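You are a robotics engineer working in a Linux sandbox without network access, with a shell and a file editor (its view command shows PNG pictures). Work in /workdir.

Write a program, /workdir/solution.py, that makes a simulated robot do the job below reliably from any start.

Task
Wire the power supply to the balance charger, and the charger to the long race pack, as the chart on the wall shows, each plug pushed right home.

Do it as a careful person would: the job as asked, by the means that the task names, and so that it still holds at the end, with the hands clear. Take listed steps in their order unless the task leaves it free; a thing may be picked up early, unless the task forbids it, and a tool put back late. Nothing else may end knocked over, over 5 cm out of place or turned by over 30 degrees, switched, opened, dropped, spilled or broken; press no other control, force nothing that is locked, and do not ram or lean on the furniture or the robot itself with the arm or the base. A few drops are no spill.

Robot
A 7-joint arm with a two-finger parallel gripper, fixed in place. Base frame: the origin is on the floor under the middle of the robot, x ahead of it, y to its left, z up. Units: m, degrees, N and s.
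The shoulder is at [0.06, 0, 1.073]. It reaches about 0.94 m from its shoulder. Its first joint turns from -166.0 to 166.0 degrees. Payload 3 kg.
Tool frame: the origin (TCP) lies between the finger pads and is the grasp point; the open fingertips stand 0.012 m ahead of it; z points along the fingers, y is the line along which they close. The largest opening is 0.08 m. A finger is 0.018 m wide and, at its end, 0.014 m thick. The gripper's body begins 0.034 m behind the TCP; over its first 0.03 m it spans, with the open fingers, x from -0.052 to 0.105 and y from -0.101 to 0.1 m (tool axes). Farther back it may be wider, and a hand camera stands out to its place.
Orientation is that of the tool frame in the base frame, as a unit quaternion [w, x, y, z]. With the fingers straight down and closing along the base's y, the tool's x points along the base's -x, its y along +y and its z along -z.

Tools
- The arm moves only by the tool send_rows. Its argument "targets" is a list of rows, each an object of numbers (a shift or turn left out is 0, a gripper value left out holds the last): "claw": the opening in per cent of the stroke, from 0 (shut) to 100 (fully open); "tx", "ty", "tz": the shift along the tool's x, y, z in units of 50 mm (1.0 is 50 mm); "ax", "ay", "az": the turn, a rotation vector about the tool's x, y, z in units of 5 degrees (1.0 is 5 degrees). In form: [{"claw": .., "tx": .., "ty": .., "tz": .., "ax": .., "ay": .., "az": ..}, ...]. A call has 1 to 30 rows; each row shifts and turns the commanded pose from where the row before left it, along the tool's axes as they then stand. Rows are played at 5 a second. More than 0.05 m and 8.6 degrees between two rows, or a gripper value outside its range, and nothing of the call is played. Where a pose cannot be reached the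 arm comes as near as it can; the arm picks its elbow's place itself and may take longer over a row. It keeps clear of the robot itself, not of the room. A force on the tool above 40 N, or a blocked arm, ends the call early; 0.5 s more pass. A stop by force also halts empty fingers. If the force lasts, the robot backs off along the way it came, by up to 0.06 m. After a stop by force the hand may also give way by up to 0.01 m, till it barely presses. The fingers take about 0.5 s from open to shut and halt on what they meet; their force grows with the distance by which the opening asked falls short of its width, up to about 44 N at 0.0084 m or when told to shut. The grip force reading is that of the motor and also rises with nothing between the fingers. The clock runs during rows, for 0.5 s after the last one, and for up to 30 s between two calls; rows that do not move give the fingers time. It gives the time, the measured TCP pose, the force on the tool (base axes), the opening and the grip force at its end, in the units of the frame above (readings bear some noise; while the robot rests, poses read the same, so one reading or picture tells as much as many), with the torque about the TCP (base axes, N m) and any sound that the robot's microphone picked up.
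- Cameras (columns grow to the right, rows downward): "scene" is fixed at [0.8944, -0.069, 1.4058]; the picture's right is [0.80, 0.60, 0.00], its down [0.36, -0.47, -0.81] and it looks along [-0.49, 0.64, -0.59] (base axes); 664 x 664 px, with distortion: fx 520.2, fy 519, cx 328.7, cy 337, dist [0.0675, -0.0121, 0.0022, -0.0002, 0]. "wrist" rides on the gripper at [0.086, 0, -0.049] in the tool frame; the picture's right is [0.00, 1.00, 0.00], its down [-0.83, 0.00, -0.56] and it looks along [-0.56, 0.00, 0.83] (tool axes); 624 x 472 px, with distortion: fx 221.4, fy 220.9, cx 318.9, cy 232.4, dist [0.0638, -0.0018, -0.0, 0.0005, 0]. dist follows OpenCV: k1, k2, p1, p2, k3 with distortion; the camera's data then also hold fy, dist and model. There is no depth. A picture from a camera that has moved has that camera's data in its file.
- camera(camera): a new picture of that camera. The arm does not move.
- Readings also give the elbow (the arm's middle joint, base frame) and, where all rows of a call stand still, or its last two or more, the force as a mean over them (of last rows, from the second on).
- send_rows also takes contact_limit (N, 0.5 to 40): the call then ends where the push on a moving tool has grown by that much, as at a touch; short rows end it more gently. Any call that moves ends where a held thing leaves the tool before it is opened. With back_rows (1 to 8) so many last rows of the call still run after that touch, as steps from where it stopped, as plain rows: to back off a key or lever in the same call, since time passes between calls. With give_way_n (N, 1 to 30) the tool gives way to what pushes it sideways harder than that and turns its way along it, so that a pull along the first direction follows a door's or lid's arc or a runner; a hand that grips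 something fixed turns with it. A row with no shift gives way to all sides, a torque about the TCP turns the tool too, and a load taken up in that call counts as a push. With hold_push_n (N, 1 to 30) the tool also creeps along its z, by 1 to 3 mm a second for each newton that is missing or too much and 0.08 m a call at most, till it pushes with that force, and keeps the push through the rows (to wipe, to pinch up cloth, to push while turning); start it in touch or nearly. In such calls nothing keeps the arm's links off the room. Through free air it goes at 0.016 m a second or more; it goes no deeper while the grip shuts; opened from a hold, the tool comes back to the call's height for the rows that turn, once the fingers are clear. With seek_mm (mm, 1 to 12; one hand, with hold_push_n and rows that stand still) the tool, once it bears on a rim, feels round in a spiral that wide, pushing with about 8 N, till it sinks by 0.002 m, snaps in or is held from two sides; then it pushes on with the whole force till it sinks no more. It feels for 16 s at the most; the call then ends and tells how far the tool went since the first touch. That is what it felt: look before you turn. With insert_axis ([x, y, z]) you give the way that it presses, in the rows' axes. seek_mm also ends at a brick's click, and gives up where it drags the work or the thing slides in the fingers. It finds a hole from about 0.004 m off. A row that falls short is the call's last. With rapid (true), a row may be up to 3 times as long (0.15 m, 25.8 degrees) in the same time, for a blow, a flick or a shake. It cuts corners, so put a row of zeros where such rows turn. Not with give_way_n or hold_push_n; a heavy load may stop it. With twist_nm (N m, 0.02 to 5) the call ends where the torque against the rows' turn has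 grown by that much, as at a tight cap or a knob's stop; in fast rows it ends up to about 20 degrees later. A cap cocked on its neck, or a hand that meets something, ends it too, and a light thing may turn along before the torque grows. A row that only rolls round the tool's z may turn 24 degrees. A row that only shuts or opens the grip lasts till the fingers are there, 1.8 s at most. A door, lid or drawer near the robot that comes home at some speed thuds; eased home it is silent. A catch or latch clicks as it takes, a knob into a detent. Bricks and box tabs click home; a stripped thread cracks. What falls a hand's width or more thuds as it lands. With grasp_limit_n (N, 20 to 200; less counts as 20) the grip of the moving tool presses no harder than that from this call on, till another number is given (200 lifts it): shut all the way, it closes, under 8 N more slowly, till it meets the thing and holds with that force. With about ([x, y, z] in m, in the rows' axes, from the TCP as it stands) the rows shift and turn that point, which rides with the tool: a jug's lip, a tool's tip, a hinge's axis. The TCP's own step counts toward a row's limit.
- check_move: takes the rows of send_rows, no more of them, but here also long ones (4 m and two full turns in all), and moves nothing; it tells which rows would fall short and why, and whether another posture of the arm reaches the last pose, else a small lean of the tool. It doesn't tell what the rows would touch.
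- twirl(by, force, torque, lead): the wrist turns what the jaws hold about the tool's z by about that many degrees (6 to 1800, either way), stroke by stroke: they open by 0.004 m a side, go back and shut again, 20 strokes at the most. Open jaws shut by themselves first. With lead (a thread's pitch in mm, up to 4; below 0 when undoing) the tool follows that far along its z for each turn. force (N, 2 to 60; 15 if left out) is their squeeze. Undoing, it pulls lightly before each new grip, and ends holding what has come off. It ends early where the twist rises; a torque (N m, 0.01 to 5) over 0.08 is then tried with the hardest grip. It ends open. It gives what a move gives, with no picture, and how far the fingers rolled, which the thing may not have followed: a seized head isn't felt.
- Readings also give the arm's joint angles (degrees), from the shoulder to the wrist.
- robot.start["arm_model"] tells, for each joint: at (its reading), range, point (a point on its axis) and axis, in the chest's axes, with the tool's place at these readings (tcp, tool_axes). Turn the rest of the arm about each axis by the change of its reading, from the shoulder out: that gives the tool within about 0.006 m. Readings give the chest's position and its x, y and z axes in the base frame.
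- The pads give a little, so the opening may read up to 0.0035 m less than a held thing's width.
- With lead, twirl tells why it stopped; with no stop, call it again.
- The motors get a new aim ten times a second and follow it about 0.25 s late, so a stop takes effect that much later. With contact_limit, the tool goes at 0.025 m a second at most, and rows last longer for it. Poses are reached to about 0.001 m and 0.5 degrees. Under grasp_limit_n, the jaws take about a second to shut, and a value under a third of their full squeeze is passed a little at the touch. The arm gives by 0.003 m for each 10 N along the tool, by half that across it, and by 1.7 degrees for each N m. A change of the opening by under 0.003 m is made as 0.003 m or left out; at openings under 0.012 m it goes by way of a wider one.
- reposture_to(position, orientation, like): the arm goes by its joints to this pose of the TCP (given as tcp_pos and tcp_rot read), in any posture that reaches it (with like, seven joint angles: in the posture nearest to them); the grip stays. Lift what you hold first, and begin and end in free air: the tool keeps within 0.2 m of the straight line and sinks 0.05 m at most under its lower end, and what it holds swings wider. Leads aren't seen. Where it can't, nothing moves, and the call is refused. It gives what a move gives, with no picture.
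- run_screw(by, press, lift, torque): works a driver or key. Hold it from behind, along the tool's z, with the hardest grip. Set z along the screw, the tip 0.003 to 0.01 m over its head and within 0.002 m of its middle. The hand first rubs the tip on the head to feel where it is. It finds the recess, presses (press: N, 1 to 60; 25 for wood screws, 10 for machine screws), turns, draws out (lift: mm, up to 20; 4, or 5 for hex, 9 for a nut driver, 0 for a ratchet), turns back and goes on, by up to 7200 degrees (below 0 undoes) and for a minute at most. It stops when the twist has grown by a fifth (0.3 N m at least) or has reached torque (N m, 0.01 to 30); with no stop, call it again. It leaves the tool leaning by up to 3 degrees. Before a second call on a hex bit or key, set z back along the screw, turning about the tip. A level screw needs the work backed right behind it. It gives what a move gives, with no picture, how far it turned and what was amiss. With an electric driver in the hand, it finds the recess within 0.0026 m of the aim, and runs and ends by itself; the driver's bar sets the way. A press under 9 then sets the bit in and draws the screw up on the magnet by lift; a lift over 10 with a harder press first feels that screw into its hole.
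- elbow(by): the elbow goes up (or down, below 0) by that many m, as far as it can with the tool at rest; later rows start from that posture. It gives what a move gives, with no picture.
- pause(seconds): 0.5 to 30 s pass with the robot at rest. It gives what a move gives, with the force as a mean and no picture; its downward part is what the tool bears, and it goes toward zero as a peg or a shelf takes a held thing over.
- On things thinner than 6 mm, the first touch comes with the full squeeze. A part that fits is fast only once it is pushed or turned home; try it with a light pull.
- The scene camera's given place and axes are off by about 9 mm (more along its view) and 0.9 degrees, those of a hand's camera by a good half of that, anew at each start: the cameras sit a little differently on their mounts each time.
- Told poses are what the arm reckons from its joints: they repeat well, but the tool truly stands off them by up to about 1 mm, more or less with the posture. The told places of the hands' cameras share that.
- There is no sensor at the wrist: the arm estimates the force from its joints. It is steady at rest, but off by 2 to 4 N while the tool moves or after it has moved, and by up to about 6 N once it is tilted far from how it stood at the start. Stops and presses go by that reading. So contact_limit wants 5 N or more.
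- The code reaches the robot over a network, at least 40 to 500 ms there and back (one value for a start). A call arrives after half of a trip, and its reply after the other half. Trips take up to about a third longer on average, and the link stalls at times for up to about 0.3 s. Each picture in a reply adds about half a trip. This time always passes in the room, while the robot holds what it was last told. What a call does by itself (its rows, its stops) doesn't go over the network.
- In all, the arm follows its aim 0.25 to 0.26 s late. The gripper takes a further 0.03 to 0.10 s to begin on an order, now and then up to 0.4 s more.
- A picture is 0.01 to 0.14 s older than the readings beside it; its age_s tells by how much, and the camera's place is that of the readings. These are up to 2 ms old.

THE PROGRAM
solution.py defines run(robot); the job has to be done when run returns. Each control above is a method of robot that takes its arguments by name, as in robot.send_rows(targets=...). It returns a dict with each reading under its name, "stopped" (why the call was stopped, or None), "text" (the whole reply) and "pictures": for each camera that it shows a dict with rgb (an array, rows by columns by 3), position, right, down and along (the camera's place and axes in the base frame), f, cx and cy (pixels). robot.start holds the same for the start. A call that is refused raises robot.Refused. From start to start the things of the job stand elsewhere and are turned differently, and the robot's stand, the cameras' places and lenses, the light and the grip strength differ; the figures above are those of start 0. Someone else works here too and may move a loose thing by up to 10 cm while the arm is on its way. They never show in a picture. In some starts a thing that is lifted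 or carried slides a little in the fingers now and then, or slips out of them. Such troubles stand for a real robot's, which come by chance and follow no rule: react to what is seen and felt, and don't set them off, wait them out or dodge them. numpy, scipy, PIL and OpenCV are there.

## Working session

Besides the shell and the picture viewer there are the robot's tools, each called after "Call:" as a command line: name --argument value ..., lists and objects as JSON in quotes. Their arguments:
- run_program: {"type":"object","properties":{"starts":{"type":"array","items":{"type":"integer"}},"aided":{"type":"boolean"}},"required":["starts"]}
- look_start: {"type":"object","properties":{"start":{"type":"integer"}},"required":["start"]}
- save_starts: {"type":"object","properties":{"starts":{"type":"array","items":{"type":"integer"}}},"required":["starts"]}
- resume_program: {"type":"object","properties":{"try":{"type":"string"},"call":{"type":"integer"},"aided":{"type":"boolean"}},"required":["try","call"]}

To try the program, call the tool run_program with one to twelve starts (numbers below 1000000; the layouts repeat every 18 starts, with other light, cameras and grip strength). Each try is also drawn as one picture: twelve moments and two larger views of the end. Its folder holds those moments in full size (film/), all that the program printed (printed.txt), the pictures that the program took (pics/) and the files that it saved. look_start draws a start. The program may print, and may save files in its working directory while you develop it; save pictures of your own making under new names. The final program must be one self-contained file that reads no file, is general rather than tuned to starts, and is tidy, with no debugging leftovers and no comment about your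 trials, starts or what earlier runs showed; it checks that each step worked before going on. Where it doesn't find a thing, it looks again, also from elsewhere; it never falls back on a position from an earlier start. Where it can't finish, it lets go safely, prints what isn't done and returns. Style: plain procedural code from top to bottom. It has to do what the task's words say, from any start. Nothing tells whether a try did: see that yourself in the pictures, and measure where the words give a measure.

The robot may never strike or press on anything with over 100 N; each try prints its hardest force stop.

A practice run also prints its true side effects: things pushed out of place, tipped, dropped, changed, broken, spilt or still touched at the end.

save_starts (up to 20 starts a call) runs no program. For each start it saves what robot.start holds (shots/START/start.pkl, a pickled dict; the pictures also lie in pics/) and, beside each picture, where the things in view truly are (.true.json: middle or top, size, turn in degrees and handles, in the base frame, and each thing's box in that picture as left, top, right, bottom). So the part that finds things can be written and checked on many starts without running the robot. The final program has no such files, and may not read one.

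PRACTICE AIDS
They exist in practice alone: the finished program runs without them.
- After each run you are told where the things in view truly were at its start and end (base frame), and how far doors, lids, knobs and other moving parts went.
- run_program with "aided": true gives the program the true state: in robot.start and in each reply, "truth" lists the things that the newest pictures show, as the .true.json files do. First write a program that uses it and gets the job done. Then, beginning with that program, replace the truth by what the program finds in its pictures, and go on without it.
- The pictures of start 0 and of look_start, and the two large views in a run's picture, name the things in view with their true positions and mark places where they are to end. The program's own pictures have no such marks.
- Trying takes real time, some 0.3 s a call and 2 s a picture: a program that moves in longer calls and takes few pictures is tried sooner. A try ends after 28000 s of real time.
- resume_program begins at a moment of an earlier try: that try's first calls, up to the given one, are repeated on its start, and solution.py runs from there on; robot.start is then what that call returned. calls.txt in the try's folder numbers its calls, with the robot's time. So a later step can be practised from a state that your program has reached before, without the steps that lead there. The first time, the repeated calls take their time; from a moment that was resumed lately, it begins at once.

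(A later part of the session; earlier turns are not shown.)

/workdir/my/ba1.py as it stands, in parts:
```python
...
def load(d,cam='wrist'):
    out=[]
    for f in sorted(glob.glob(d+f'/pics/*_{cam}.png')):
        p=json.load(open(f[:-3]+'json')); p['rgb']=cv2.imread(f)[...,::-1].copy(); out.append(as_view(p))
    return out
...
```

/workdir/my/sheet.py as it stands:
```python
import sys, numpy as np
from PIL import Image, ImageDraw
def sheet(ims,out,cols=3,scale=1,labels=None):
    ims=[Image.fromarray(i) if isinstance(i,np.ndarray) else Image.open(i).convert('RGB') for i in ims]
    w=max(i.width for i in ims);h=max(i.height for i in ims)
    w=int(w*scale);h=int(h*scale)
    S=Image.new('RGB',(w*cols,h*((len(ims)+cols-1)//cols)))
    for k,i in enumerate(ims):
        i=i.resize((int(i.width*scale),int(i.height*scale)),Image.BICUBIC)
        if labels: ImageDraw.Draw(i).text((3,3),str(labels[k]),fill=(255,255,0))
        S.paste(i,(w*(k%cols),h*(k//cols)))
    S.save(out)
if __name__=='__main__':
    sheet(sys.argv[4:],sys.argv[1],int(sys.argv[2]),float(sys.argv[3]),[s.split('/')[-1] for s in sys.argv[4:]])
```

Call:
run_program --starts '[0,5,7,11,13,15]' --aided true

```text
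start 0: the program ran to its end; ended at 444 s after 281 calls; force stops 0; side effects: none; picture: runs/006_start0/film.png
truly, at the start (base frame, m): red charging lead middle [0.129, 0.648, 0.753]; red lead plug middle [0.158, 0.759, 0.755], turned -37.0 degrees; red lead plug middle [0.226, 0.708, 0.755], turned -37.0 degrees; black charging lead middle [0.187, 0.458, 0.751]; black lead plug middle [0.261, 0.544, 0.755], turned -62.0 degrees; black lead plug middle [0.3, 0.47, 0.755], turned -62.0 degrees; red charging lead middle [0.358, 0.414, 0.753]; red lead plug middle [0.347, 0.528, 0.755], turned -16.0 degrees; red lead plug middle [0.428, 0.505, 0.755], turned -16.0 degrees; white charging lead middle [0.505, 0.354, 0.753]; white lead plug middle [0.554, 0.453, 0.755], turned -48.0 degrees; white lead plug middle [0.61, 0.391, 0.755], turned -48.0 degrees; black charging lead middle [0.438, 0.273, 0.753]; black lead plug middle [0.528, 0.343, 0.756], turned -74.0 degrees; black lead plug middle [0.552, 0.262, 0.755], turned -74.0 degrees
truly, at the end (base frame, m): red charging lead middle [0.255, 0.644, 0.771]; red lead plug middle [0.268, 0.77, 0.792], turned -45.0 degrees; red lead plug middle [0.376, 0.661, 0.792], turned -45.0 degrees; black charging lead middle [0.507, 0.419, 0.773]; black lead plug middle [0.478, 0.56, 0.792], turned -45.0 degrees; black lead plug middle [0.649, 0.388, 0.792], turned -45.0 degrees; red charging lead middle [0.469, 0.465, 0.801]; red lead plug middle [0.451, 0.586, 0.792], turned -45.0 degrees; red lead plug middle [0.586, 0.452, 0.792], turned -45.0 degrees; white charging lead middle [0.505, 0.354, 0.753]; white lead plug middle [0.554, 0.453, 0.755], turned -48.0 degrees; white lead plug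 middle [0.61, 0.391, 0.755], turned -48.0 degrees; black charging lead middle [0.438, 0.273, 0.753]; black lead plug middle [0.528, 0.343, 0.756], turned -74.0 degrees; black lead plug middle [0.552, 0.262, 0.755], turned -74.0 degrees
since the first touch: [0.0082, 0.0083, 0.0002]']
   plug [2.9 0.6 0.8] -0.0 90
open 302 [ -15.5 -105.4   50.3] e [0. 0. 0.] [0. 0. 0.] F [-1. -0. -1.] w 0.0176  
left 306 [ -35.1 -105.8  109.5] e [ 0.4 -0.5 -0.5] [0. 0. 0.] F [-0. -0.  0.] w 0.0176  
== lead 3 white first 0 [ -27. -273.    6.] -3.0
no room
== lead 3 white first 1 [ -31. -356.    6.] -3.0
no room
== lead 4 black first 1 [-190.  -83.    6.] -81.0
down 349 [-192.1  -72.9   14.4] e [ 0.   0.  -0.1] [-0.1  0.1  0. ] F [-1.  0.  2.] w 0.02  
shut 351 [-192.   -73.    14.4] e [ 0.1 -0.  -0.1] [-0.1  0.1  0. ] F [-0. -0.  0.] w 0.0108  
up 357 [-192.   -73.1   70.7] e [ 0.2 -0.1 -0.2] [ 0.1  0.  -0.4] F [-0.  2. -1.] w 0.0108  
pre 373 [ -36.9 -386.8   49.3] e [ 0.3  0.3 -1.6] [-0.  -0.1  0.1] F [-1. -0. -0.] w 0.0108  
corr 374 [ -36.7 -387.7   50.9] e [ 0.8 -0.3 -1.6] [-0.  -0.1  0.1] F [-1. -0. -0.] w 0.0108  
   left [ 0.5 -0.6  0. ]
   plug [-19.1  -0.5   0.6] -0.0 90
seek 379 [ -15.1 -386.5   50.8] e [0. 0. 0.] [0. 0. 0.] F [-3.  2.  1.] w 0.0108 stopped in row 3: it sank and bears again, or is held from t heard: snap
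    ['the tool went since the first touch: [0.0076, 0.0079, 0.0002]']
   plug [2.1 0.9 0.6] -0.0 90
open 381 [ -15.2 -386.6   50.8] e [-0.1 -0.1  0. ] [0. 0. 0.] F [-2.  1.  0.] w 0.0176  
left 384 [ -34.8 -387.   109.1] e [ 0.3 -0.4 -0.9] [-0.  -0.1 -0. ] F [ 1.  0. -1.] w 0.0176  
== second [ -87. -127.    6.] 50.0 90 was [-24. 110.   6.] 3.0
down 404 [ -94.2 -135.5   14.6] e [-0.2 -0.2  0.1] [-0.1 -0.2  0.1] F [-0.  0.  4.] w 0.0268  
shut 406 [ -94.2 -134.9   14.5] e [-0.2  0.4 -0. ] [ 0.  -0.1  0.1] F [0. 2. 3.] w 0.0108  
up 410 [ -93.8 -135.2   70.4] e [ 0.2  0.1 -0.6] [ 0.  -0.1 -0. ] F [ 0. -0. -1.] w 0.0108  
pre 414 [ -37.3 -143.8   50.7] e [-0.3  0.2 -0.3] [ 0.  0. -0.] F [-1.  0. -0.] w 0.0096  
corr 415 [ -36.4 -143.7   50.9] e [ 0.3  0.5 -0.4] [ 0.  0. -0.] F [-1.  1. -0.] w 0.0096  
   left [ 0.6  0.3 -0.1]
   plug [-19.    0.1  -2.2] 3.0 95
seek 422 [ -13.2 -143.8   55. ] e [0. 0. 0.] [0. 0. 0.] F [-2. -0. -1.] w 0.0096 stopped in row 3: it sank and bears again, or is held from t heard: snap
    ['the tool went since the first touch: [0.0115, 0.012, 0.0037]']
   plug [2.9 0.4 0.8] -0.0 90
open 428 [ -13.1 -143.8   54.8] e [ 0.1 -0.  -0.2] [-0.1  0.1 -0. ] F [-1. -1. -0.] w 0.0184  
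left 431 [ -32.9 -143.7  109.9] e [ 0.2  0.  -0.1] [ 0.  -0.  -0.1] F [ 1. -0. -0.] w 0.0184  
in 6
.
.
.
.
.
.
.
.
.
.
.
.
.
.
.
.
.
.
.
.
.
.
.
.
.
.
.
.
.
.
.
.
.
.
.
.
.
.
.
.

start 5: the program ran to its end; ended at 214 s after 141 calls; force stops 0; side effects: none; picture: runs/006_start5/film.png
truly, at the start (base frame, m): red charging lead middle [0.047, 0.565, 0.752]; red lead plug middle [0.102, 0.665, 0.755], turned -51.0 degrees; red lead plug middle [0.155, 0.6, 0.755], turned -51.0 degrees; black charging lead middle [0.156, 0.478, 0.752]; black lead plug middle [0.236, 0.559, 0.755], turned -66.0 degrees; black lead plug middle [0.27, 0.482, 0.755], turned -66.0 degrees; red charging lead middle [0.307, 0.386, 0.753]; red lead plug middle [0.38, 0.474, 0.755], turned -62.0 degrees; red lead plug middle [0.42, 0.4, 0.755], turned -62.0 degrees; white charging lead middle [0.425, 0.278, 0.755]; white lead plug middle [0.483, 0.361, 0.755], turned -48.0 degrees; white lead plug middle [0.539, 0.298, 0.755], turned -48.0 degrees; black charging lead middle [0.415, 0.169, 0.752]; black lead plug middle [0.41, 0.283, 0.755], turned -19.0 degrees; black lead plug middle [0.49, 0.255, 0.755], turned -19.0 degrees
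truly, at the end (base frame, m): red charging lead middle [0.256, 0.572, 0.771]; red lead plug middle [0.268, 0.699, 0.792], turned -45.0 degrees; red lead plug middle [0.376, 0.591, 0.792], turned -45.0 degrees; black charging lead middle [0.293, 0.473, 0.765]; black lead plug middle [0.23, 0.57, 0.756], turned -5.0 degrees; black lead plug middle [0.403, 0.564, 0.792], turned -45.0 degrees; red charging lead middle [0.307, 0.386, 0.753]; red lead plug middle [0.38, 0.474, 0.755], turned -61.0 degrees; red lead plug middle [0.42, 0.4, 0.755], turned -62.0 degrees; white charging lead middle [0.425, 0.278, 0.755]; white lead plug middle [0.483, 0.361, 0.755], turned -48.0 degrees; white lead plug middle [0.539, 0.298, 0.755], turned -48.0 degrees; black charging lead middle [0.415, 0.169, 0.752]; black lead plug middle [0.41, 0.283, 0.755], turned -19.0 degrees; black lead plug middle [0.49, 0.255, 0.755], turned -19.0 degrees; laundry basket middle [0.792, 0.035, 0.795], turned 45.0 degrees
uch: [0.0079, 0.0082, 0.0]']
   plug [1.  1.2 0.9] 0.0 90
open 88 [-17.1   1.4  50.3] e [0. 0. 0.] [0. 0. 0.] F [ 0. -0.  2.] w 0.018  
left 91 [-36.7   1.1 109.7] e [ 0.3 -0.3 -0.3] [0. 0. 0.] F [ 2. -0.  0.] w 0.018  
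== second [-147.  244.    6.] 81.0 90 was [-148.  247.    6.] -6.0
down 112 [-147.7  233.7   14.3] e [ 0.7 -0.2 -0.2] [-0.  -0.  -0.2] F [ 0. -2.  3.] w 0.0201  
shut 114 [-147.9  233.8   14.3] e [ 0.5 -0.1 -0.2] [-0.  -0.  -0.2] F [ 0. -1.  2.] w 0.0111  
up 119 [-148.1  234.2   70.9] e [0.3 0.3 0.1] [-0.2 -0.2  0.1] F [ 1. -2.  1.] w 0.0111  
pre 127 [-36.8 152.5  51.3] e [ 0.6 -0.4  0.5] [-0.3 -0.1  0.1] F [-0. -1.  1.] w 0.0111  
corr 128 [-37.2 153.3  50.3] e [0.9 0.1 0. ] [-0.3 -0.1  0.2] F [-1. -1.  1.] w 0.0111  
   left [ 0.2  0.5 -0.5]
   plug [-19.2   0.3   0.8] 0.0 91
seek 132 [-17.1 154.3  50.6] e [0. 0. 0.] [0. 0. 0.] F [-1. -1.  2.] w 0.0111 stopped in row 3: it sank and bears again, or is held from t heard: snap
    ['the tool went since the first touch: [0.008, 0.0085, 0.0003]']
   plug [1.3 1.1 0.8] 0.0 90
open 134 [-17.1 154.3  50.6] e [0. 0. 0.] [0. 0. 0.] F [ 0. -2.  2.] w 0.018  
left 138 [-36.6 154.5 109.4] e [ 0.5  0.3 -0.6] [0. 0. 0.] F [ 1. -1.  1.] w 0.018  
== lead 1 black first 1 [-159.   -1.    6.] -21.0
down 157 [-167.7    2.6   14.5] e [ 0.7 -0.  -0. ] [-0.2 -0.1  0.1] F [1. 0. 1.] w 0.0201  
shut 158 [-167.7    2.6   14.6] e [ 0.7 -0.   0.1] [-0.2 -0.1  0.1] F [0. 0. 1.] w 0.0111  
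up 162 [-167.1    2.5   71.5] e [ 1.2 -0.2  0.4] [-0.  -0.2 -0.3] F [-1.  0.  0.] w 0.0111  
pre 170 [-36.2 -38.2  51.8] e [ 0.8 -0.2  0.7] [-0.  -0.2 -0.3] F [ 0. -1.  2.] w 0.0111  
corr 171 [-36.  -38.   50.4] e [ 1.7 -0.3 -0. ] [-0.  -0.2 -0.3] F [ 1. -0.  2.] w 0.0111  
   left [ 1.  -0.  -0.7]
   plug [-18.8  -0.6   0.9] -1.0 90
seek 175 [-15.5 -36.7  51.1] e [0. 0. 0.] [0. 0. 0.] F [-0.  2. -1.] w 0.0111 stopped in row 3: it sank and bears again, or is held from t heard: snap
    ['the tool went since the first touch: [0.0083, 0.0083, 0.0001]']
   plug [1.  1.  0.9] 0.0 90
open 177 [-15.5 -36.7  51.1] e [0. 0. 0.] [0. 0. 0.] F [1. 0. 0.] w 0.018  
left 180 [-35.7 -36.7 109.9] e [-0.2  0.1 -0.1] [0. 0. 0.] F [-1. -1.  1.] w 0.018  
== second [-128.   78.    7.] -16.0 90 was [-128.   77.    6.] -21.0
down 201 [-137.    80.7   23.1] e [0. 0. 0.] [0. 0. 0.] F [-1. -1.  4.] w 0.0199 stopped in row 11: the force on the tool changed by as much  
in 3
.
.
.
.
.
.
.
.
.
.
.
.
.
.
.
.
.
.
.
.
.
.
.
.
.
.
.
.
.
.
.
.
.
.
.
.
.
.
.
.

start 7: the program ran to its end; ended at 247 s after 159 calls; force stops 0; side effects: none; picture: runs/006_start7/film.png
truly, at the start (base frame, m): red charging lead middle [0.126, 0.64, 0.753]; red lead plug middle [0.151, 0.752, 0.755], turned -34.0 degrees; red lead plug middle [0.22, 0.704, 0.755], turned -34.0 degrees; black charging lead middle [0.219, 0.514, 0.753]; black lead plug middle [0.274, 0.614, 0.755], turned -50.0 degrees; black lead plug middle [0.327, 0.549, 0.755], turned -50.0 degrees; red charging lead middle [0.357, 0.381, 0.753]; red lead plug middle [0.388, 0.491, 0.755], turned -37.0 degrees; red lead plug middle [0.455, 0.44, 0.755], turned -37.0 degrees; white charging lead middle [0.549, 0.295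, 0.753]; white lead plug middle [0.561, 0.399, 0.755], turned -30.0 degrees; white lead plug middle [0.634, 0.357, 0.755], turned -30.0 degrees; black charging lead middle [0.398, 0.26, 0.752]; black lead plug middle [0.481, 0.338, 0.755], turned -69.0 degrees; black lead plug middle [0.512, 0.259, 0.755], turned -69.0 degrees
truly, at the end (base frame, m): red charging lead middle [0.29, 0.607, 0.775]; red lead plug middle [0.303, 0.734, 0.792], turned -45.0 degrees; red lead plug middle [0.411, 0.626, 0.792], turned -45.0 degrees; black charging lead middle [0.239, 0.6, 0.762]; black lead plug middle [0.331, 0.706, 0.792], turned -45.0 degrees; black lead plug middle [0.333, 0.546, 0.755], turned -81.0 degrees; red charging lead middle [0.357, 0.381, 0.753]; red lead plug middle [0.388, 0.491, 0.755], turned -37.0 degrees; red lead plug middle [0.455, 0.44, 0.755], turned -37.0 degrees; white charging lead middle [0.549, 0.295, 0.753]; white lead plug middle [0.561, 0.399, 0.755], turned -30.0 degrees; white lead plug middle [0.634, 0.357, 0.755], turned -30.0 degrees; black charging lead middle [0.398, 0.26, 0.752]; black lead plug middle [0.481, 0.338, 0.755], turned -69.0 degrees; black lead plug middle [0.512, 0.259, 0.755], turned -69.0 degrees; laundry basket middle [0.827, 0.071, 0.795], turned 45.0 degrees
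0179  
== second [-105.  250.    5.] 72.0 90 was [-102.  272.    5.] 11.0
down 121 [-107.5  240.7   13.8] e [ 0.9  0.2 -0.7] [-0.2  0.2 -0. ] F [ 0. -1.  0.] w 0.0269  
shut 123 [-107.5  240.7   13.9] e [ 0.9  0.2 -0.6] [-0.2  0.2 -0. ] F [ 0. -1.  1.] w 0.0109  
up 127 [-107.8  241.2   70.1] e [ 0.6  0.7 -0.3] [-0.1 -0.   0.5] F [-0. -1. -1.] w 0.0109  
pre 134 [-36.7 153.9  50.1] e [ 0.7  0.7 -0.3] [-0.1 -0.  -0. ] F [ 2. -0. -1.] w 0.0106  
corr 135 [-37.2 153.   49.8] e [ 0.9  0.5 -0.9] [-0.1 -0.  -0. ] F [ 1. -1. -1.] w 0.0106  
   left [ 0.2 -0.2 -0.6]
   plug [-19.4  -0.2  -1.2] 0.0 93
seek 141 [-13.6 152.4  51.1] e [0. 0. 0.] [0. 0. 0.] F [-4. -1.  2.] w 0.0098 stopped in row 3: it sank and bears again, or is held from t heard: snap
    ['the tool went since the first touch: [0.0103, 0.0102, 0.002]']
   plug [ 0.4 -1.7 -0.2] -1.0 90
open 143 [-13.6 152.4  51.1] e [0. 0. 0.] [0. 0. 0.] F [-0. -0. -0.] w 0.0179  
left 146 [-33.1 152.3 109.2] e [ 0.6 -0.1 -0.8] [0. 0. 0.] F [ 0. -0. -1.] w 0.0179  
== lead 1 black first 1 [-121.    4.    5.] -5.0
down 167 [-130.1    5.1   16.7] e [0. 0. 0.] [0. 0. 0.] F [0. 0. 2.] w 0.0199 stopped in row 11: the force on the tool changed by as much  
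== lead 1 black first 0 [-113.   87.    5.] -5.0
down 190 [-122.7   88.    16.1] e [ 0.6 -0.1  1.6] [0.1 0.  0.1] F [-0. -1.  4.] w 0.0196  
shut 192 [-122.5   88.1   15.4] e [0.7 0.1 0.9] [ 0.  -0.2  0.1] F [-1. -1.  2.] w 0.0109  
up 196 [-123.3   87.9   71.1] e [-0.1 -0.1 -0.8] [ 0.1 -0.1  0.1] F [ 1.  0. -1.] w 0.0109  
pre 201 [-37.1 113.   51.3] e [ 0.2 -0.2 -0.6] [ 0.1 -0.1  0.1] F [-1. -1. -1.] w 0.0109  
corr 202 [-37.1 113.   51.5] e [ 0.5 -0.4 -1. ] [ 0.1 -0.1  0.1] F [-1. -1. -1.] w 0.0109  
   left [ 0.3 -0.2 -0.4]
   plug [-20.1  -0.5  -1.2] 0.0 90
seek 207 [-12.2 112.3  51.7] e [0. 0. 0.] [0. 0. 0.] F [ 3.  0. -3.] w 0.0109 stopped in row 3: it sank and bears again, or is held from t heard: snap
    ['the tool went since the first touch: [0.0137, 0.0132, -0.0003]']
   plug [ 0.4 -1.2 -0.2] 0.0 90
open 209 [-12.5 112.8  51.7] e [-0.3  0.4  0. ] [0. 0. 0.] F [ 0.  0. -1.] w 0.0179  
left 212 [-33.  112.5 109.9] e [-0.6 -0.2 -0.1] [0. 0. 0.] F [ 0. -1. -1.] w 0.0179  
== second [-119.   -3.    5.] -36.0 90 was [-121.    4.    5.] -5.0
down 233 [-127.4    3.8   16.6] e [0. 0. 0.] [0. 0. 0.] F [ 0. -1.  2.] w 0.0199 stopped in row 11: the force on the tool changed by as much  
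in 3
.
.
.
.
.
.
.
.
.
.
.
.
.
.
.
.
.
.
.
.
.
.
.
.
.
.
.
.
.
.
.
.
.
.
.
.
.
.
.
.

start 11: the program ran to its end; ended at 317 s after 171 calls; force stops 2, the hardest at 57 N; side effects: none; picture: runs/006_start11/film.png
truly, at the start (base frame, m): red charging lead middle [0.123, 0.632, 0.753]; red lead plug middle [0.14, 0.745, 0.755], turned -30.0 degrees; red lead plug middle [0.213, 0.702, 0.755], turned -30.0 degrees; black charging lead middle [0.213, 0.552, 0.753]; black lead plug middle [0.246, 0.661, 0.755], turned -39.0 degrees; black lead plug middle [0.312, 0.608, 0.755], turned -39.0 degrees; red charging lead middle [0.286, 0.427, 0.753]; red lead plug middle [0.341, 0.528, 0.755], turned -49.0 degrees; red lead plug middle [0.394, 0.462, 0.755], turned -52.0 degrees; white charging lead middle [0.307, 0.339, 0.754]; white lead plug middle [0.393, 0.4, 0.755], turned -78.0 degrees; white lead plug middle [0.421, 0.325, 0.755], turned -76.0 degrees; black charging lead middle [0.557, 0.217, 0.753]; black lead plug middle [0.614, 0.315, 0.755], turned -52.0 degrees; black lead plug middle [0.666, 0.249, 0.755], turned -52.0 degrees; teal club t-shirt middle [0.746, 0.049, 0.798], its own corners (two of the hem, then the upper outer ends) [[0.819, -0.012, 0.757], [0.726, 0.043, 0.756], [0.895, 0.084, 0.766], [0.753, -0.042, 0.755]], the middle of its top edge [0.691, 0.15, 0.758], 12% lying open
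truly, at the end (base frame, m): red charging lead middle [0.269, 0.535, 0.774]; red lead plug middle [0.346, 0.484, 0.755], turned -140.0 degrees; red lead plug middle [0.339, 0.624, 0.792], turned -45.0 degrees; black charging lead middle [0.202, 0.603, 0.764]; black lead plug middle [0.26, 0.706, 0.792], turned -45.0 degrees; black lead plug middle [0.301, 0.637, 0.755], turned -45.0 degrees; red charging lead middle [0.286, 0.427, 0.753]; red lead plug middle [0.34, 0.529, 0.755], turned -49.0 degrees; red lead plug middle [0.394, 0.461, 0.755], turned -52.0 degrees; white charging lead middle [0.307, 0.339, 0.754]; white lead plug middle [0.393, 0.4, 0.755], turned -79.0 degrees; white lead plug middle [0.421, 0.325, 0.755], turned -76.0 degrees; black charging lead middle [0.557, 0.217, 0.753]; black lead plug middle [0.614, 0.315, 0.755], turned -52.0 degrees; black lead plug middle [0.666, 0.249, 0.755], turned -52.0 degrees; laundry basket middle [0.757, 0.071, 0.795], turned 45.0 degrees
 6.] 6.0
down 195 [-49.1   4.8  13.8] e [ 0.7 -0.2 -0.7] [ 0.  -0.  -0.2] F [-1. -0.  3.] w 0.0198  
shut 198 [-49.2   4.7  13.8] e [ 0.6 -0.2 -0.7] [ 0.  -0.  -0.2] F [-1.  1.  1.] w 0.0109  
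up 201 [-49.1   4.7  38.4] e [0. 0. 0.] [0. 0. 0.] F [ 1.  1. -2.] w 0.0109 stopped in row 2: the force on the tool changed by as much a 
pre 201 [-49.1   4.7  38.4] e [0. 0. 0.] [0. 0. 0.] F [ 1.  1. -2.] w 0.0109 stopped in row 2: the force on the tool changed by as much a 
open 203 [-49.1   5.4  38.4] e [-0.   0.7  0. ] [0.  0.1 0. ] F [-0.  3. -3.] w 0.0175  
left 205 [-49.8   5.1  40.8] e [0. 0. 0.] [0. 0. 0.] F [ 1.  4. -5.] w 0.0175 stopped in row 1: the force on the tool changed by as much a 
== lead 1 black first 0 [-49.  90.   6.] 6.0
down 234 [-59.4  89.1  15. ] e [-0.3 -0.   0.5] [0.1 0.2 0.1] F [-0.  1.  2.] w 0.0196  heard: pop
shut 236 [-59.3  89.   15.1] e [-0.2 -0.1  0.6] [0.1 0.2 0.1] F [-0.  1.  1.] w 0.0108  heard: pop
up 241 [-59.1  88.5  71.7] e [ 0.  -0.7  0.1] [0.2 0.1 0.2] F [-1.  3. -1.] w 0.0108  heard: pop
pre 245 [-37.1 113.2  51.6] e [ 0.1  0.1 -0. ] [0.2 0.2 0.4] F [-3.  2.  1.] w 0.0108  heard: pop
corr 246 [-37.1 113.2  51.9] e [0.2 0.2 0.3] [0.2 0.1 0.2] F [-3.  2.  1.] w 0.0108  heard: pop
   left [0.1 0.1 0.3]
   plug [-19.1   0.6   1.8] 0.0 90
seek 252 [-16.7 112.2  51.6] e [0. 0. 0.] [0. 0. 0.] F [-5.  1. -0.] w 0.0108 stopped in row 3: it sank and bears again, or is held from t heard: snap
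    ['the tool went since the first touch: [0.0076, 0.0077, 0.0003]']
   plug [ 0.7 -0.8  0.8] 0.0 89
open 255 [-16.2 112.3  50.7] e [ 0.5  0.1 -0.9] [0. 0. 0.] F [-1.  1.  0.] w 0.0178  
left 258 [-35.3 112.  109.2] e [ 1.  -0.2 -0.8] [0. 0. 0.] F [-0.  1. -2.] w 0.0178  
== second [-39.   3.   6.] -8.0 90 was [-39.   6.   6.] 6.0
down 286 [-48.6   3.8  14.5] e [ 0.5 -0.2  0. ] [-0.2  0.1 -0.1] F [-1.  2.  2.] w 0.0238  
shut 289 [-48.6   3.8  14.4] e [ 0.5 -0.2 -0.1] [-0.2  0.1 -0.1] F [-1.  2.  2.] w 0.0108  
up 292 [-48.5   3.6  39.2] e [0. 0. 0.] [0. 0. 0.] F [-0.  2. -4.] w 0.0108 stopped in row 2: the force on the tool changed by as much a 
pre 292 [-48.5   3.6  39.2] e [0. 0. 0.] [0. 0. 0.] F [-0.  2. -4.] w 0.0108 stopped in row 2: the force on the tool changed by as much a 
open 295 [-48.5   3.9  40.2] e [-0.   0.3  1. ] [-0.1  0.  -0. ] F [-1.  0. -1.] w 0.0178  
left 299 [-68.1   3.5 110.8] e [ 0.4 -0.4  0.8] [0. 0. 0.] F [-1.  2. -3.] w 0.0178  
in 2
.
.
.
.
.
.
.
.
.
.
.
.
.
.
.
.
.
.
.
.
.
.
.
.
.
.
.
.
.
.
.
.
.
.
.
.
.
.
.
.

start 13: the program ran to its end; ended at 217 s after 159 calls; force stops 0; side effects: none; picture: runs/006_start13/film.png
truly, at the start (base frame, m): red charging lead middle [-0.032, 0.522, 0.751]; red lead plug middle [0.026, 0.62, 0.755], turned -52.0 degrees; red lead plug middle [0.077, 0.554, 0.755], turned -52.0 degrees; black charging lead middle [0.135, 0.51, 0.753]; black lead plug middle [0.181, 0.609, 0.755], turned -46.0 degrees; black lead plug middle [0.239, 0.562, 0.755], turned -45.0 degrees; red charging lead middle [0.156, 0.504, 0.753]; red lead plug middle [0.223, 0.6, 0.755], turned -57.0 degrees; red lead plug middle [0.264, 0.526, 0.755], turned -52.0 degrees; white charging lead middle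 [0.29, 0.352, 0.753]; white lead plug middle [0.302, 0.462, 0.755], turned -29.0 degrees; white lead plug middle [0.376, 0.422, 0.755], turned -29.0 degrees; black charging lead middle [0.299, 0.259, 0.753]; black lead plug middle [0.39, 0.328, 0.755], turned -73.0 degrees; black lead plug middle [0.411, 0.247, 0.755], turned -75.0 degrees; teal club t-shirt middle [0.711, 0.014, 0.798], its own corners (two of the hem, then the upper outer ends) [[0.783, -0.047, 0.757], [0.69, 0.008, 0.756], [0.859, 0.048, 0.766], [0.718, -0.078, 0.755]], the middle of its top edge [0.656, 0.115, 0.758], 12% lying open
truly, at the end (base frame, m): red charging lead middle [0.187, 0.573, 0.771]; red lead plug middle [0.197, 0.699, 0.792], turned -45.0 degrees; red lead plug middle [0.305, 0.591, 0.792], turned -45.0 degrees; black charging lead middle [0.151, 0.563, 0.763]; black lead plug middle [0.225, 0.671, 0.792], turned -45.0 degrees; black lead plug middle [0.25, 0.563, 0.755], turned -56.0 degrees; red charging lead middle [0.156, 0.504, 0.753]; red lead plug middle [0.223, 0.6, 0.755], turned -57.0 degrees; red lead plug middle [0.264, 0.526, 0.755], turned -53.0 degrees; white charging lead middle [0.29, 0.352, 0.753]; white lead plug middle [0.302, 0.462, 0.755], turned -29.0 degrees; white lead plug middle [0.376, 0.422, 0.755], turned -29.0 degrees; black charging lead middle [0.299, 0.259, 0.753]; black lead plug middle [0.39, 0.328, 0.755], turned -73.0 degrees; black lead plug middle [0.411, 0.247, 0.755], turned -75.0 degrees; laundry basket middle [0.721, 0.035, 0.795], turned 45.0 degrees
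e [ 0.2  0.4 -0.5] [0. 0. 0.] F [-3.  1. -2.] w 0.018  
== second [-182.  223.    6.] 85.0 90 was [-183.  219.    6.] -7.0
down 106 [-181.4  213.4   13.9] e [ 1.1  0.6 -0.6] [ 0.   0.2 -0. ] F [1. 1. 1.] w 0.02  
shut 107 [-181.5  213.3   13.8] e [ 1.1  0.6 -0.7] [ 0.   0.2 -0. ] F [0. 0. 1.] w 0.0112  
up 113 [-181.4  213.2   69.7] e [ 1.1  0.5 -0.6] [-0.   0.1 -0.2] F [ 1. -0. -1.] w 0.011  
pre 120 [-36.3 152.8  49.5] e [ 1.2  0.  -0.8] [-0.   0.1 -0.2] F [-2.  1.  0.] w 0.011  
corr 121 [-37.9 153.3  50.6] e [ 0.9  0.6 -0.5] [-0.   0.1 -0.2] F [-2.  2.  1.] w 0.011  
   left [-0.4  0.5  0.3]
   plug [-19.9   0.9   1.7] 0.0 91
seek 126 [-13.8 154.2  49. ] e [0. 0. 0.] [0. 0. 0.] F [-3.  1. -0.] w 0.01 stopped in row 3: it sank and bears again, or is held from t heard: snap
    ['the tool went since the first touch: [0.0089, 0.0091, -0.0004]']
   plug [2.  1.7 0.7] 0.0 90
open 128 [-13.8 154.2  49. ] e [0. 0. 0.] [-0.  -0.1 -0.1] F [-1.  0.  1.] w 0.018  
left 131 [-33.6 153.7 109.7] e [ 0.3 -0.4 -0.3] [-0.  -0.1 -0.1] F [-1.  2.  1.] w 0.018  
== lead 1 black first 1 [-73.  28.   6.] 0.0
down 148 [-81.7  28.   17.5] e [0. 0. 0.] [0. 0. 0.] F [-0.  2.  0.] w 0.02 stopped in row 11: the force on the tool changed by as much  
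== lead 1 black first 0 [-81. 102.   6.] -1.0
down 167 [-91.  102.1  14. ] e [ 0.4  0.  -0.5] [ 0.1  0.  -0.2] F [-2.  3.  1.] w 0.02  
shut 168 [-91.  102.1  14. ] e [ 0.4  0.  -0.5] [-0.  -0.  -0.2] F [-2.  2.  0.] w 0.011  
up 171 [-91.2 102.1  69.7] e [ 0.1  0.  -0.8] [ 0.1 -0.1  0.1] F [-1.  1. -1.] w 0.011  
pre 175 [-37.3 112.9  49.4] e [ 0.2  0.1 -1.1] [ 0.1 -0.1 -0. ] F [-3.  3.  0.] w 0.011  
corr 176 [-37.3 112.9  50.6] e [ 0.3  0.2 -1. ] [ 0.1 -0.1  0.1] F [-3.  2. -0.] w 0.011  
   left [0.1 0.2 0.1]
   plug [-19.2   0.6   0.7] 0.0 90
seek 182 [ -9.3 114.1  50.5] e [0. 0. 0.] [0. 0. 0.] F [-4.  1.  1.] w 0.011 stopped in row 3: it sank and bears again, or is held from t heard: snap
    ['the tool went since the first touch: [0.012, 0.0123, 0.0]']
   plug [2.  2.1 0.7] 0.0 90
open 183 [ -9.3 114.6  50.6] e [-0.   0.6  0.1] [0.  0.1 0. ] F [-5. -0.  2.] w 0.0184  
left 186 [-29.1 114.2 109.6] e [ 0.1 -0.4 -0.4] [0. 0. 0.] F [0. 0. 1.] w 0.018  
== second [-66.  22.   6.] -9.0 90 was [-73.  28.   6.] 0.0
down 204 [-74.2  24.3  17.5] e [0. 0. 0.] [0. 0. 0.] F [-2. -0.  2.] w 0.02 stopped in row 11: the force on the tool changed by as much  
in 3
.
.
.
.
.
.
.
.
.
.
.
.
.
.
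.
.
.
.
.
.
.
.
.
.
.
.
.
.
.
.
.
.
.
.
.
.
.
.
.
.

start 15: the program ran to its end; ended at 311 s after 165 calls; force stops 0; side effects: none; picture: runs/006_start15/film.png
truly, at the start (base frame, m): red charging lead middle [-0.09, 0.624, 0.752]; red lead plug middle [-0.008, 0.703, 0.755], turned -68.0 degrees; red lead plug middle [0.024, 0.625, 0.755], turned -68.0 degrees; black charging lead middle [0.096, 0.611, 0.753]; black lead plug middle [0.191, 0.673, 0.755], turned -79.0 degrees; black lead plug middle [0.208, 0.59, 0.755], turned -79.0 degrees; red charging lead middle [0.243, 0.439, 0.753]; red lead plug middle [0.276, 0.548, 0.755], turned -39.0 degrees; red lead plug middle [0.342, 0.496, 0.755], turned -39.0 degrees; white charging lead middle [0.348, 0.309, 0.753]; white lead plug middle [0.375, 0.417, 0.755], turned -36.0 degrees; white lead plug middle [0.442, 0.367, 0.755], turned -36.0 degrees; black charging lead middle [0.303, 0.216, 0.752]; black lead plug middle [0.347, 0.32, 0.756], turned -45.0 degrees; black lead plug middle [0.408, 0.262, 0.755], turned -45.0 degrees; teal club t-shirt middle [0.676, 0.049, 0.798], its own corners (two of the hem, then the upper outer ends) [[0.748, -0.012, 0.757], [0.655, 0.043, 0.756], [0.824, 0.084, 0.766], [0.682, -0.042, 0.755]], the middle of its top edge [0.62, 0.15, 0.758], 12% lying open
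truly, at the end (base frame, m): red charging lead middle [0.151, 0.607, 0.771]; red lead plug middle [0.162, 0.734, 0.792], turned -45.0 degrees; red lead plug middle [0.27, 0.626, 0.792], turned -45.0 degrees; black charging lead middle [0.096, 0.61, 0.753]; black lead plug middle [0.191, 0.673, 0.755], turned -79.0 degrees; black lead plug middle [0.208, 0.59, 0.755], turned -78.0 degrees; red charging lead middle [0.341, 0.404, 0.763]; red lead plug middle [0.274, 0.548, 0.755], turned 7.0 degrees; red lead plug middle [0.48, 0.416, 0.792], turned -45.0 degrees; white charging lead middle [0.348, 0.309, 0.753]; white lead plug middle [0.375, 0.417, 0.755], turned -36.0 degrees; white lead plug middle [0.442, 0.367, 0.755], turned -36.0 degrees; black charging lead middle [0.303, 0.216, 0.752]; black lead plug middle [0.347, 0.32, 0.756], turned -45.0 degrees; black lead plug middle [0.408, 0.262, 0.755], turned -45.0 degrees; laundry basket middle [0.686, 0.071, 0.795], turned 45.0 degrees
 
left 120 [-35.7   0.7 110. ] e [ 0.3  0.3 -0. ] [ 0.2  0.1 -0.1] F [ 1.  1. -3.] w 0.0179  
== second [-150.  244.    5.] 79.0 90 was [-150.  251.    5.] -23.0
down 148 [-151.7  235.2   15.2] e [0.4 1.3 0.7] [ 0.2  0.  -0.2] F [-1.  0. -1.] w 0.0198  
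shut 151 [-151.6  235.1   15.3] e [0.5 1.2 0.8] [ 0.2  0.  -0.2] F [-1.  0. -1.] w 0.0106  
up 157 [-151.4  234.8   73. ] e [0.7 0.8 1.2] [-0.2 -0.1  0.2] F [-0.  0. -2.] w 0.0106  
pre 165 [-36.4 153.4  52. ] e [0.7 0.2 0.2] [ 0.4  0.2 -0.1] F [-2.  2. -1.] w 0.0106  
corr 167 [-36.4 153.4  52.1] e [1.3 0.3 0.5] [ 0.4  0.2 -0.1] F [-2.  2. -1.] w 0.0106  
   left [0.7 0.2 0.3]
   plug [-20.1  -0.1   1.2] 0.0 91
seek 172 [-15.6 153.7  51.3] e [0. 0. 0.] [0. 0. 0.] F [-2. -1. -3.] w 0.0106 stopped in row 3: it sank and bears again, or is held from t heard: snap
    ['the tool went since the first touch: [0.0088, 0.0089, -0.0001]']
   plug [-0.3 -0.1  0.2] 0.0 91
open 175 [-15.6 153.7  51.3] e [0. 0. 0.] [ 0.  0. -0.] F [-2. -1. -2.] w 0.0179  
left 178 [-35.5 153.7 110. ] e [ 0.1 -0.  -0. ] [ 0.  0. -0.] F [ 0.  1. -2.] w 0.0179  
== lead 1 black first 1 [-77.  19.   5.] -33.0
down 205 [-85.1  24.8  17.4] e [0. 0. 0.] [0. 0. 0.] F [-0.  1. -1.] w 0.0236 stopped in row 11: the force on the tool changed by as much  
== lead 1 black first 0 [-30.  90.   5.] -34.0
no room
== lead 2 red first 1 [ -48. -142.    5.] 6.0
down 249 [ -59.1 -143.4   14.1] e [-0.2  0.1 -0.4] [0.1 0.1 0.1] F [0. 1. 0.] w 0.0198  
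shut 252 [ -59.1 -143.6   14.1] e [-0.2 -0.  -0.4] [0.1 0.1 0.1] F [ 0.  1. -0.] w 0.011  
up 256 [ -59.  -143.7   70.4] e [-0.  -0.2 -0.2] [ 0.2 -0.2  0.2] F [-0.  1. -3.] w 0.011  
pre 266 [ -36.1 -297.1   49.6] e [ 0.7  0.1 -1. ] [ 0.2 -0.2  0.2] F [ 0.  0. -1.] w 0.011  
corr 267 [ -37.3 -297.6   50.4] e [ 0.2 -0.4 -1.2] [ 0.2 -0.2  0.2] F [ 0.  1. -2.] w 0.011  
   left [-0.5 -0.4 -0.2]
   plug [-19.1  -0.1   0.3] 0.0 90
seek 272 [ -16.8 -296.7   50.1] e [0. 0. 0.] [0. 0. 0.] F [-4.  1. -0.] w 0.0106 stopped in row 3: it sank and bears again, or is held from t heard: snap
    ['the tool went since the first touch: [0.0081, 0.0083, 0.0]']
   plug [-0.   0.6  0.3] 0.0 90
open 275 [ -17.  -296.7   50.1] e [-0.1 -0.   0. ] [ 0.  -0.  -0.1] F [-3.  0. -1.] w 0.0179  
left 278 [ -36.6 -296.5  109.5] e [ 0.3  0.3 -0.5] [ 0.  -0.  -0.1] F [-1.  0. -2.] w 0.0179  
== second [-60. -58.   5.] 52.0 90 was [-59. -59.   5.] 6.0
no room
in 3
.
.
.
.
.
.
.
.
.
.
.
.
.
.
.
.
.
.
.
.
.
.
.
.
.
.
.
.
.
.
.
.
.
.
.
.
.
.
.
.
```

```bash
cd /workdir; cat > my/lg.py <<'E'
import pickle,time,glob,json,sys
sys.path.insert(0,'my')
from sheet import sheet
exec(open('src/a_base.py').read()+open('src/b_survey.py').read())
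def getlog(d):
    faces,mount,frame,L=pickle.load(open(f'runs/{d}/log.pkl','rb'))
    for e in L: e['view'].rgb=cv2.imdecode(e['view'].rgb,1)
    return faces,mount,frame,L
E
for s in 0 5 7 11 13 15; do head -1 runs/006_start$s/printed.txt | cut -c1-260; done; ls runs/006_start0/film | head -20
python3 - <<'E'
exec(open('my/lg.py').read())
ims=[];lab=[]
for s,tag,i in ((0,'8map',2),(0,'8map',4),(5,'4map',1),(7,'5map',1),(11,'3map',1),(15,'6map',3)):
    L=[e for e in getlog(f'006_start{s}')[3] if e['tag']==tag]; L.sort(key=lambda e:-e['view'].position[1])
    ims.append(L[i]['view'].rgb[::-1,::-1].copy()); lab.append(f'{s} {tag}')
sheet(ims,'my/z.png',3,1,lab)
E
```

```text
frame [0.3796 0.6647 0.7492] 45.06 [0.0011 0.0011 0.0123] {'charger': array([ 0.,  0., 42.,  0.]), 'supply': array([  0.3, 152.7,  42. ,  -0. ]), 'pack': array([ 0.000e+00, -2.971e+02,  4.220e+01, -1.000e-01])}
frame [0.3814 0.5948 0.7491] 44.94 [-0.0071 -0.0009 -0.0044] {'charger': array([ 0.,  0., 42.,  0.]), 'supply': array([ -0.4, 152.8,  42.1,   0. ]), 'pack': array([ 4.00e-01, -2.97e+02,  4.20e+01, -1.00e-01])}
frame [0.4154 0.632  0.75  ] 44.94 [-0.0015  0.0075 -0.0024] {'charger': array([ 0.,  0., 42.,  0.]), 'supply': array([-4.000e-01,  1.532e+02,  4.220e+01,  1.000e-01]), 'pack': array([   0.3, -297.2,   41.9,    0. ])}
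frame [0.3442 0.6315 0.7492] 44.93 [-0.0013 -0.0041 -0.0031] {'charger': array([ 0.,  0., 42.,  0.]), 'supply': array([ -0.2, 153.1,  42. ,   0. ]), 'pack': array([ 2.000e-01, -2.969e+02,  4.200e+01,  0.000e+00])}
frame [0.3102 0.5937 0.7492] 44.82 [ 0.0042 -0.0019  0.012 ] {'charger': array([ 0.,  0., 42.,  0.]), 'supply': array([ -0.6, 152.8,  42. ,   0.2]), 'pack': array([ 2.000e-01, -2.968e+02,  4.190e+01,  3.000e-01])}
frame [0.2758 0.6311 0.7497] 44.93 [ 0.005  -0.0018 -0.0004] {'charger': array([ 0.,  0., 42.,  0.]), 'supply': array([-1.000e-01,  1.533e+02,  4.200e+01,  1.000e-01]), 'pack': array([   0.3, -297.1,   42. ,    0. ])}
00_0s.png
01_28s.png
02_49s.png
03_79s.png
04_103s.png
05_125s.png
06_155s.png
07_201s.png
08_251s.png
09_316s.png
10_373s.png
11_444s.png
```

View /workdir/my/z.png

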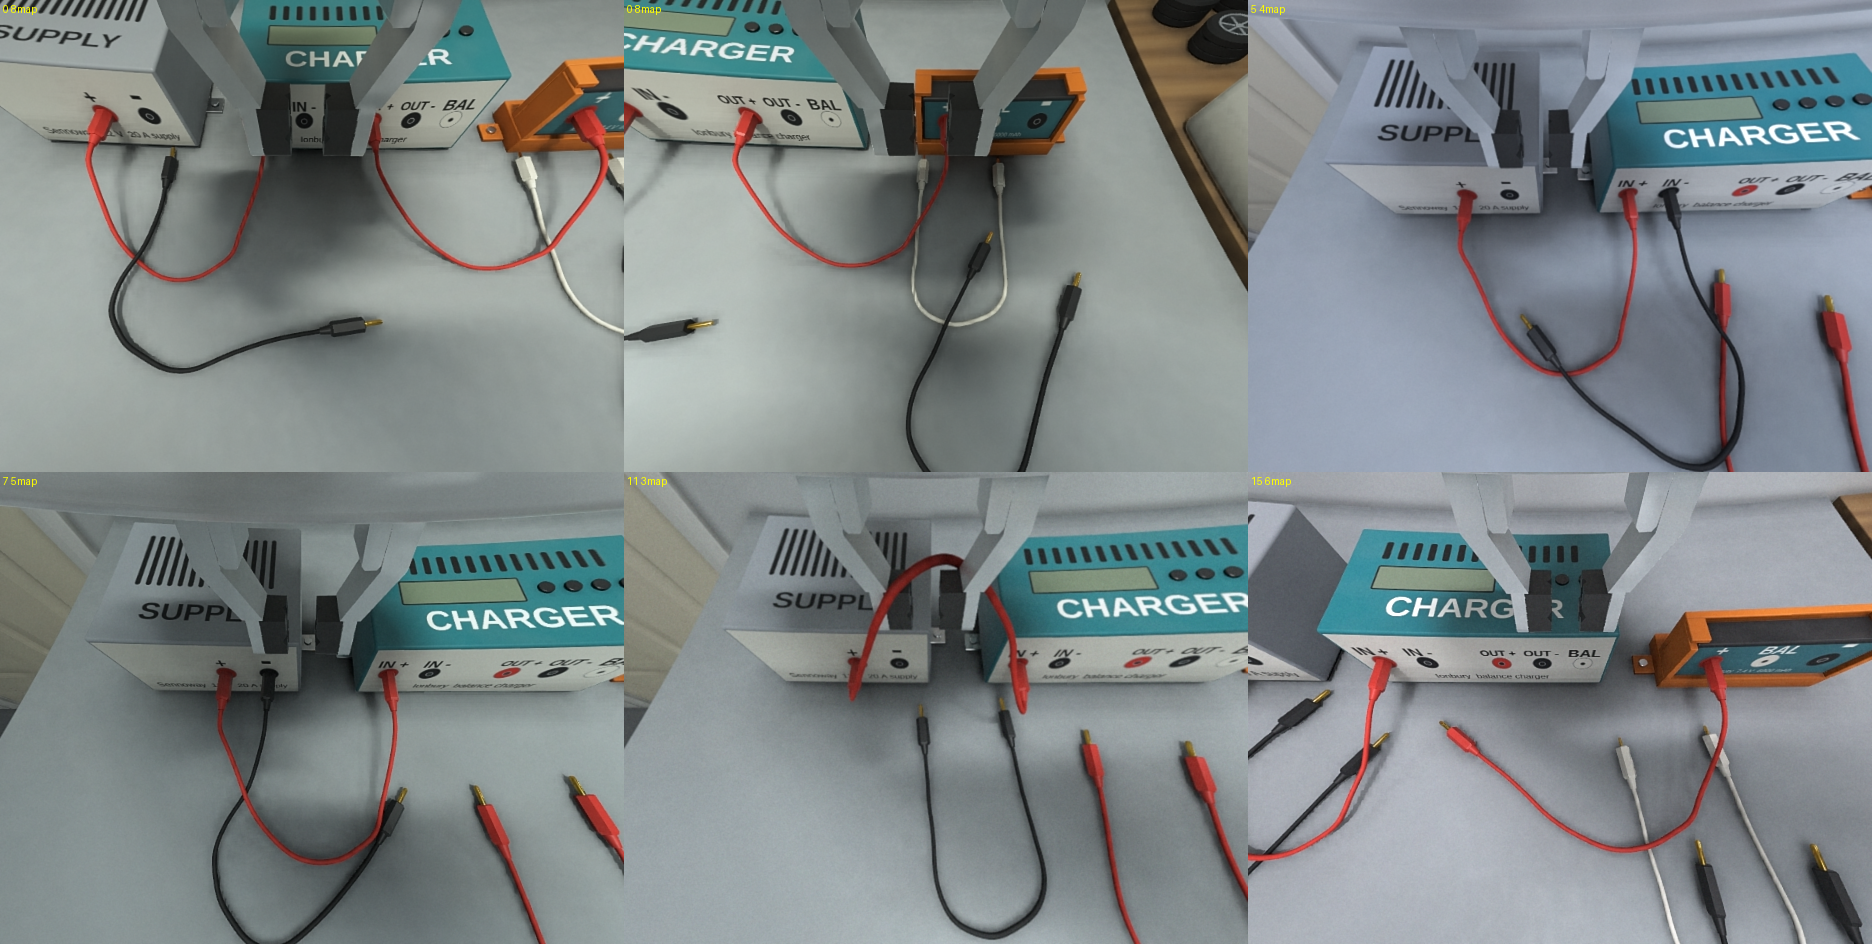

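```bash
cd /workdir; cat > src/c_map.py <<'E'


# ---------------------------------------------------------------- mapping the leads

def ramp(value, low, high):
    return np.clip((value - low) / (high - low), 0, 1)


def box_corners(x, y, z):
    return np.array([(a, b, c) for a in x for b in y for c in z], float)


def colour_scores(view, window):
    """Per pixel, how much it looks like red, black or white lead, or like a pin, against its surroundings."""
    rgb = cv2.GaussianBlur(view.rgb, (0, 0), 0.6)
    around = cv2.medianBlur(rgb, window).astype(np.float32) + 6
    rgb = rgb.astype(np.float32) + 6
    red, green, blue = np.moveaxis(np.log(rgb / view.grey), -1, 0)
    lift = np.log(rgb / around)
    redness, yellowness = red - green, green - blue
    plain = ramp(np.maximum(abs(redness), abs(yellowness)), 0.32, 0.18)
    return np.dstack([ramp(redness - 1.2 * np.maximum(yellowness, 0), 0.2, 0.5),
                      ramp(-lift[..., 1], 0.2, 0.6) * plain,
                      ramp(lift[..., 0] + 0.5 * (lift[..., 0] - lift[..., 2]), 0.06, 0.2) * plain,
                      ramp(yellowness, 0.12, 0.4) * ramp(redness - yellowness, 0.1, -0.1)]).astype(np.float32)
E
python3 - <<'E'
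exec(open('my/lg.py').read()+open('src/c_map.py').read())
ims=[];lab=[]
for s,tag,i in ((0,'8map',4),(13,'3map',2),(15,'6map',3)):
    L=[e for e in getlog(f'006_start{s}')[3] if e['tag']==tag]; L.sort(key=lambda e:-e['view'].position[1])
    v=L[i]['view']; g=np.median(v.rgb[20:200,150:480].reshape(-1,3),0)+6; v.grey=g/g.mean(); print(g)
    S=colour_scores(v,41)
    o=S[...,:1]*[255,0,0]+S[...,1:2]*[0,90,255]+S[...,2:3]*[255,255,255]+S[...,3:]*[0,255,0]
    ims+=[v.rgb[::-1,::-1].copy(),o.clip(0,255).astype(np.uint8)[::-1,::-1].copy()]
sheet(ims[::2]+ims[1::2],'my/z.png',3,1)
E
```

```text
[133. 140. 137.]
[175. 186. 187.]
[169. 171. 178.]
```

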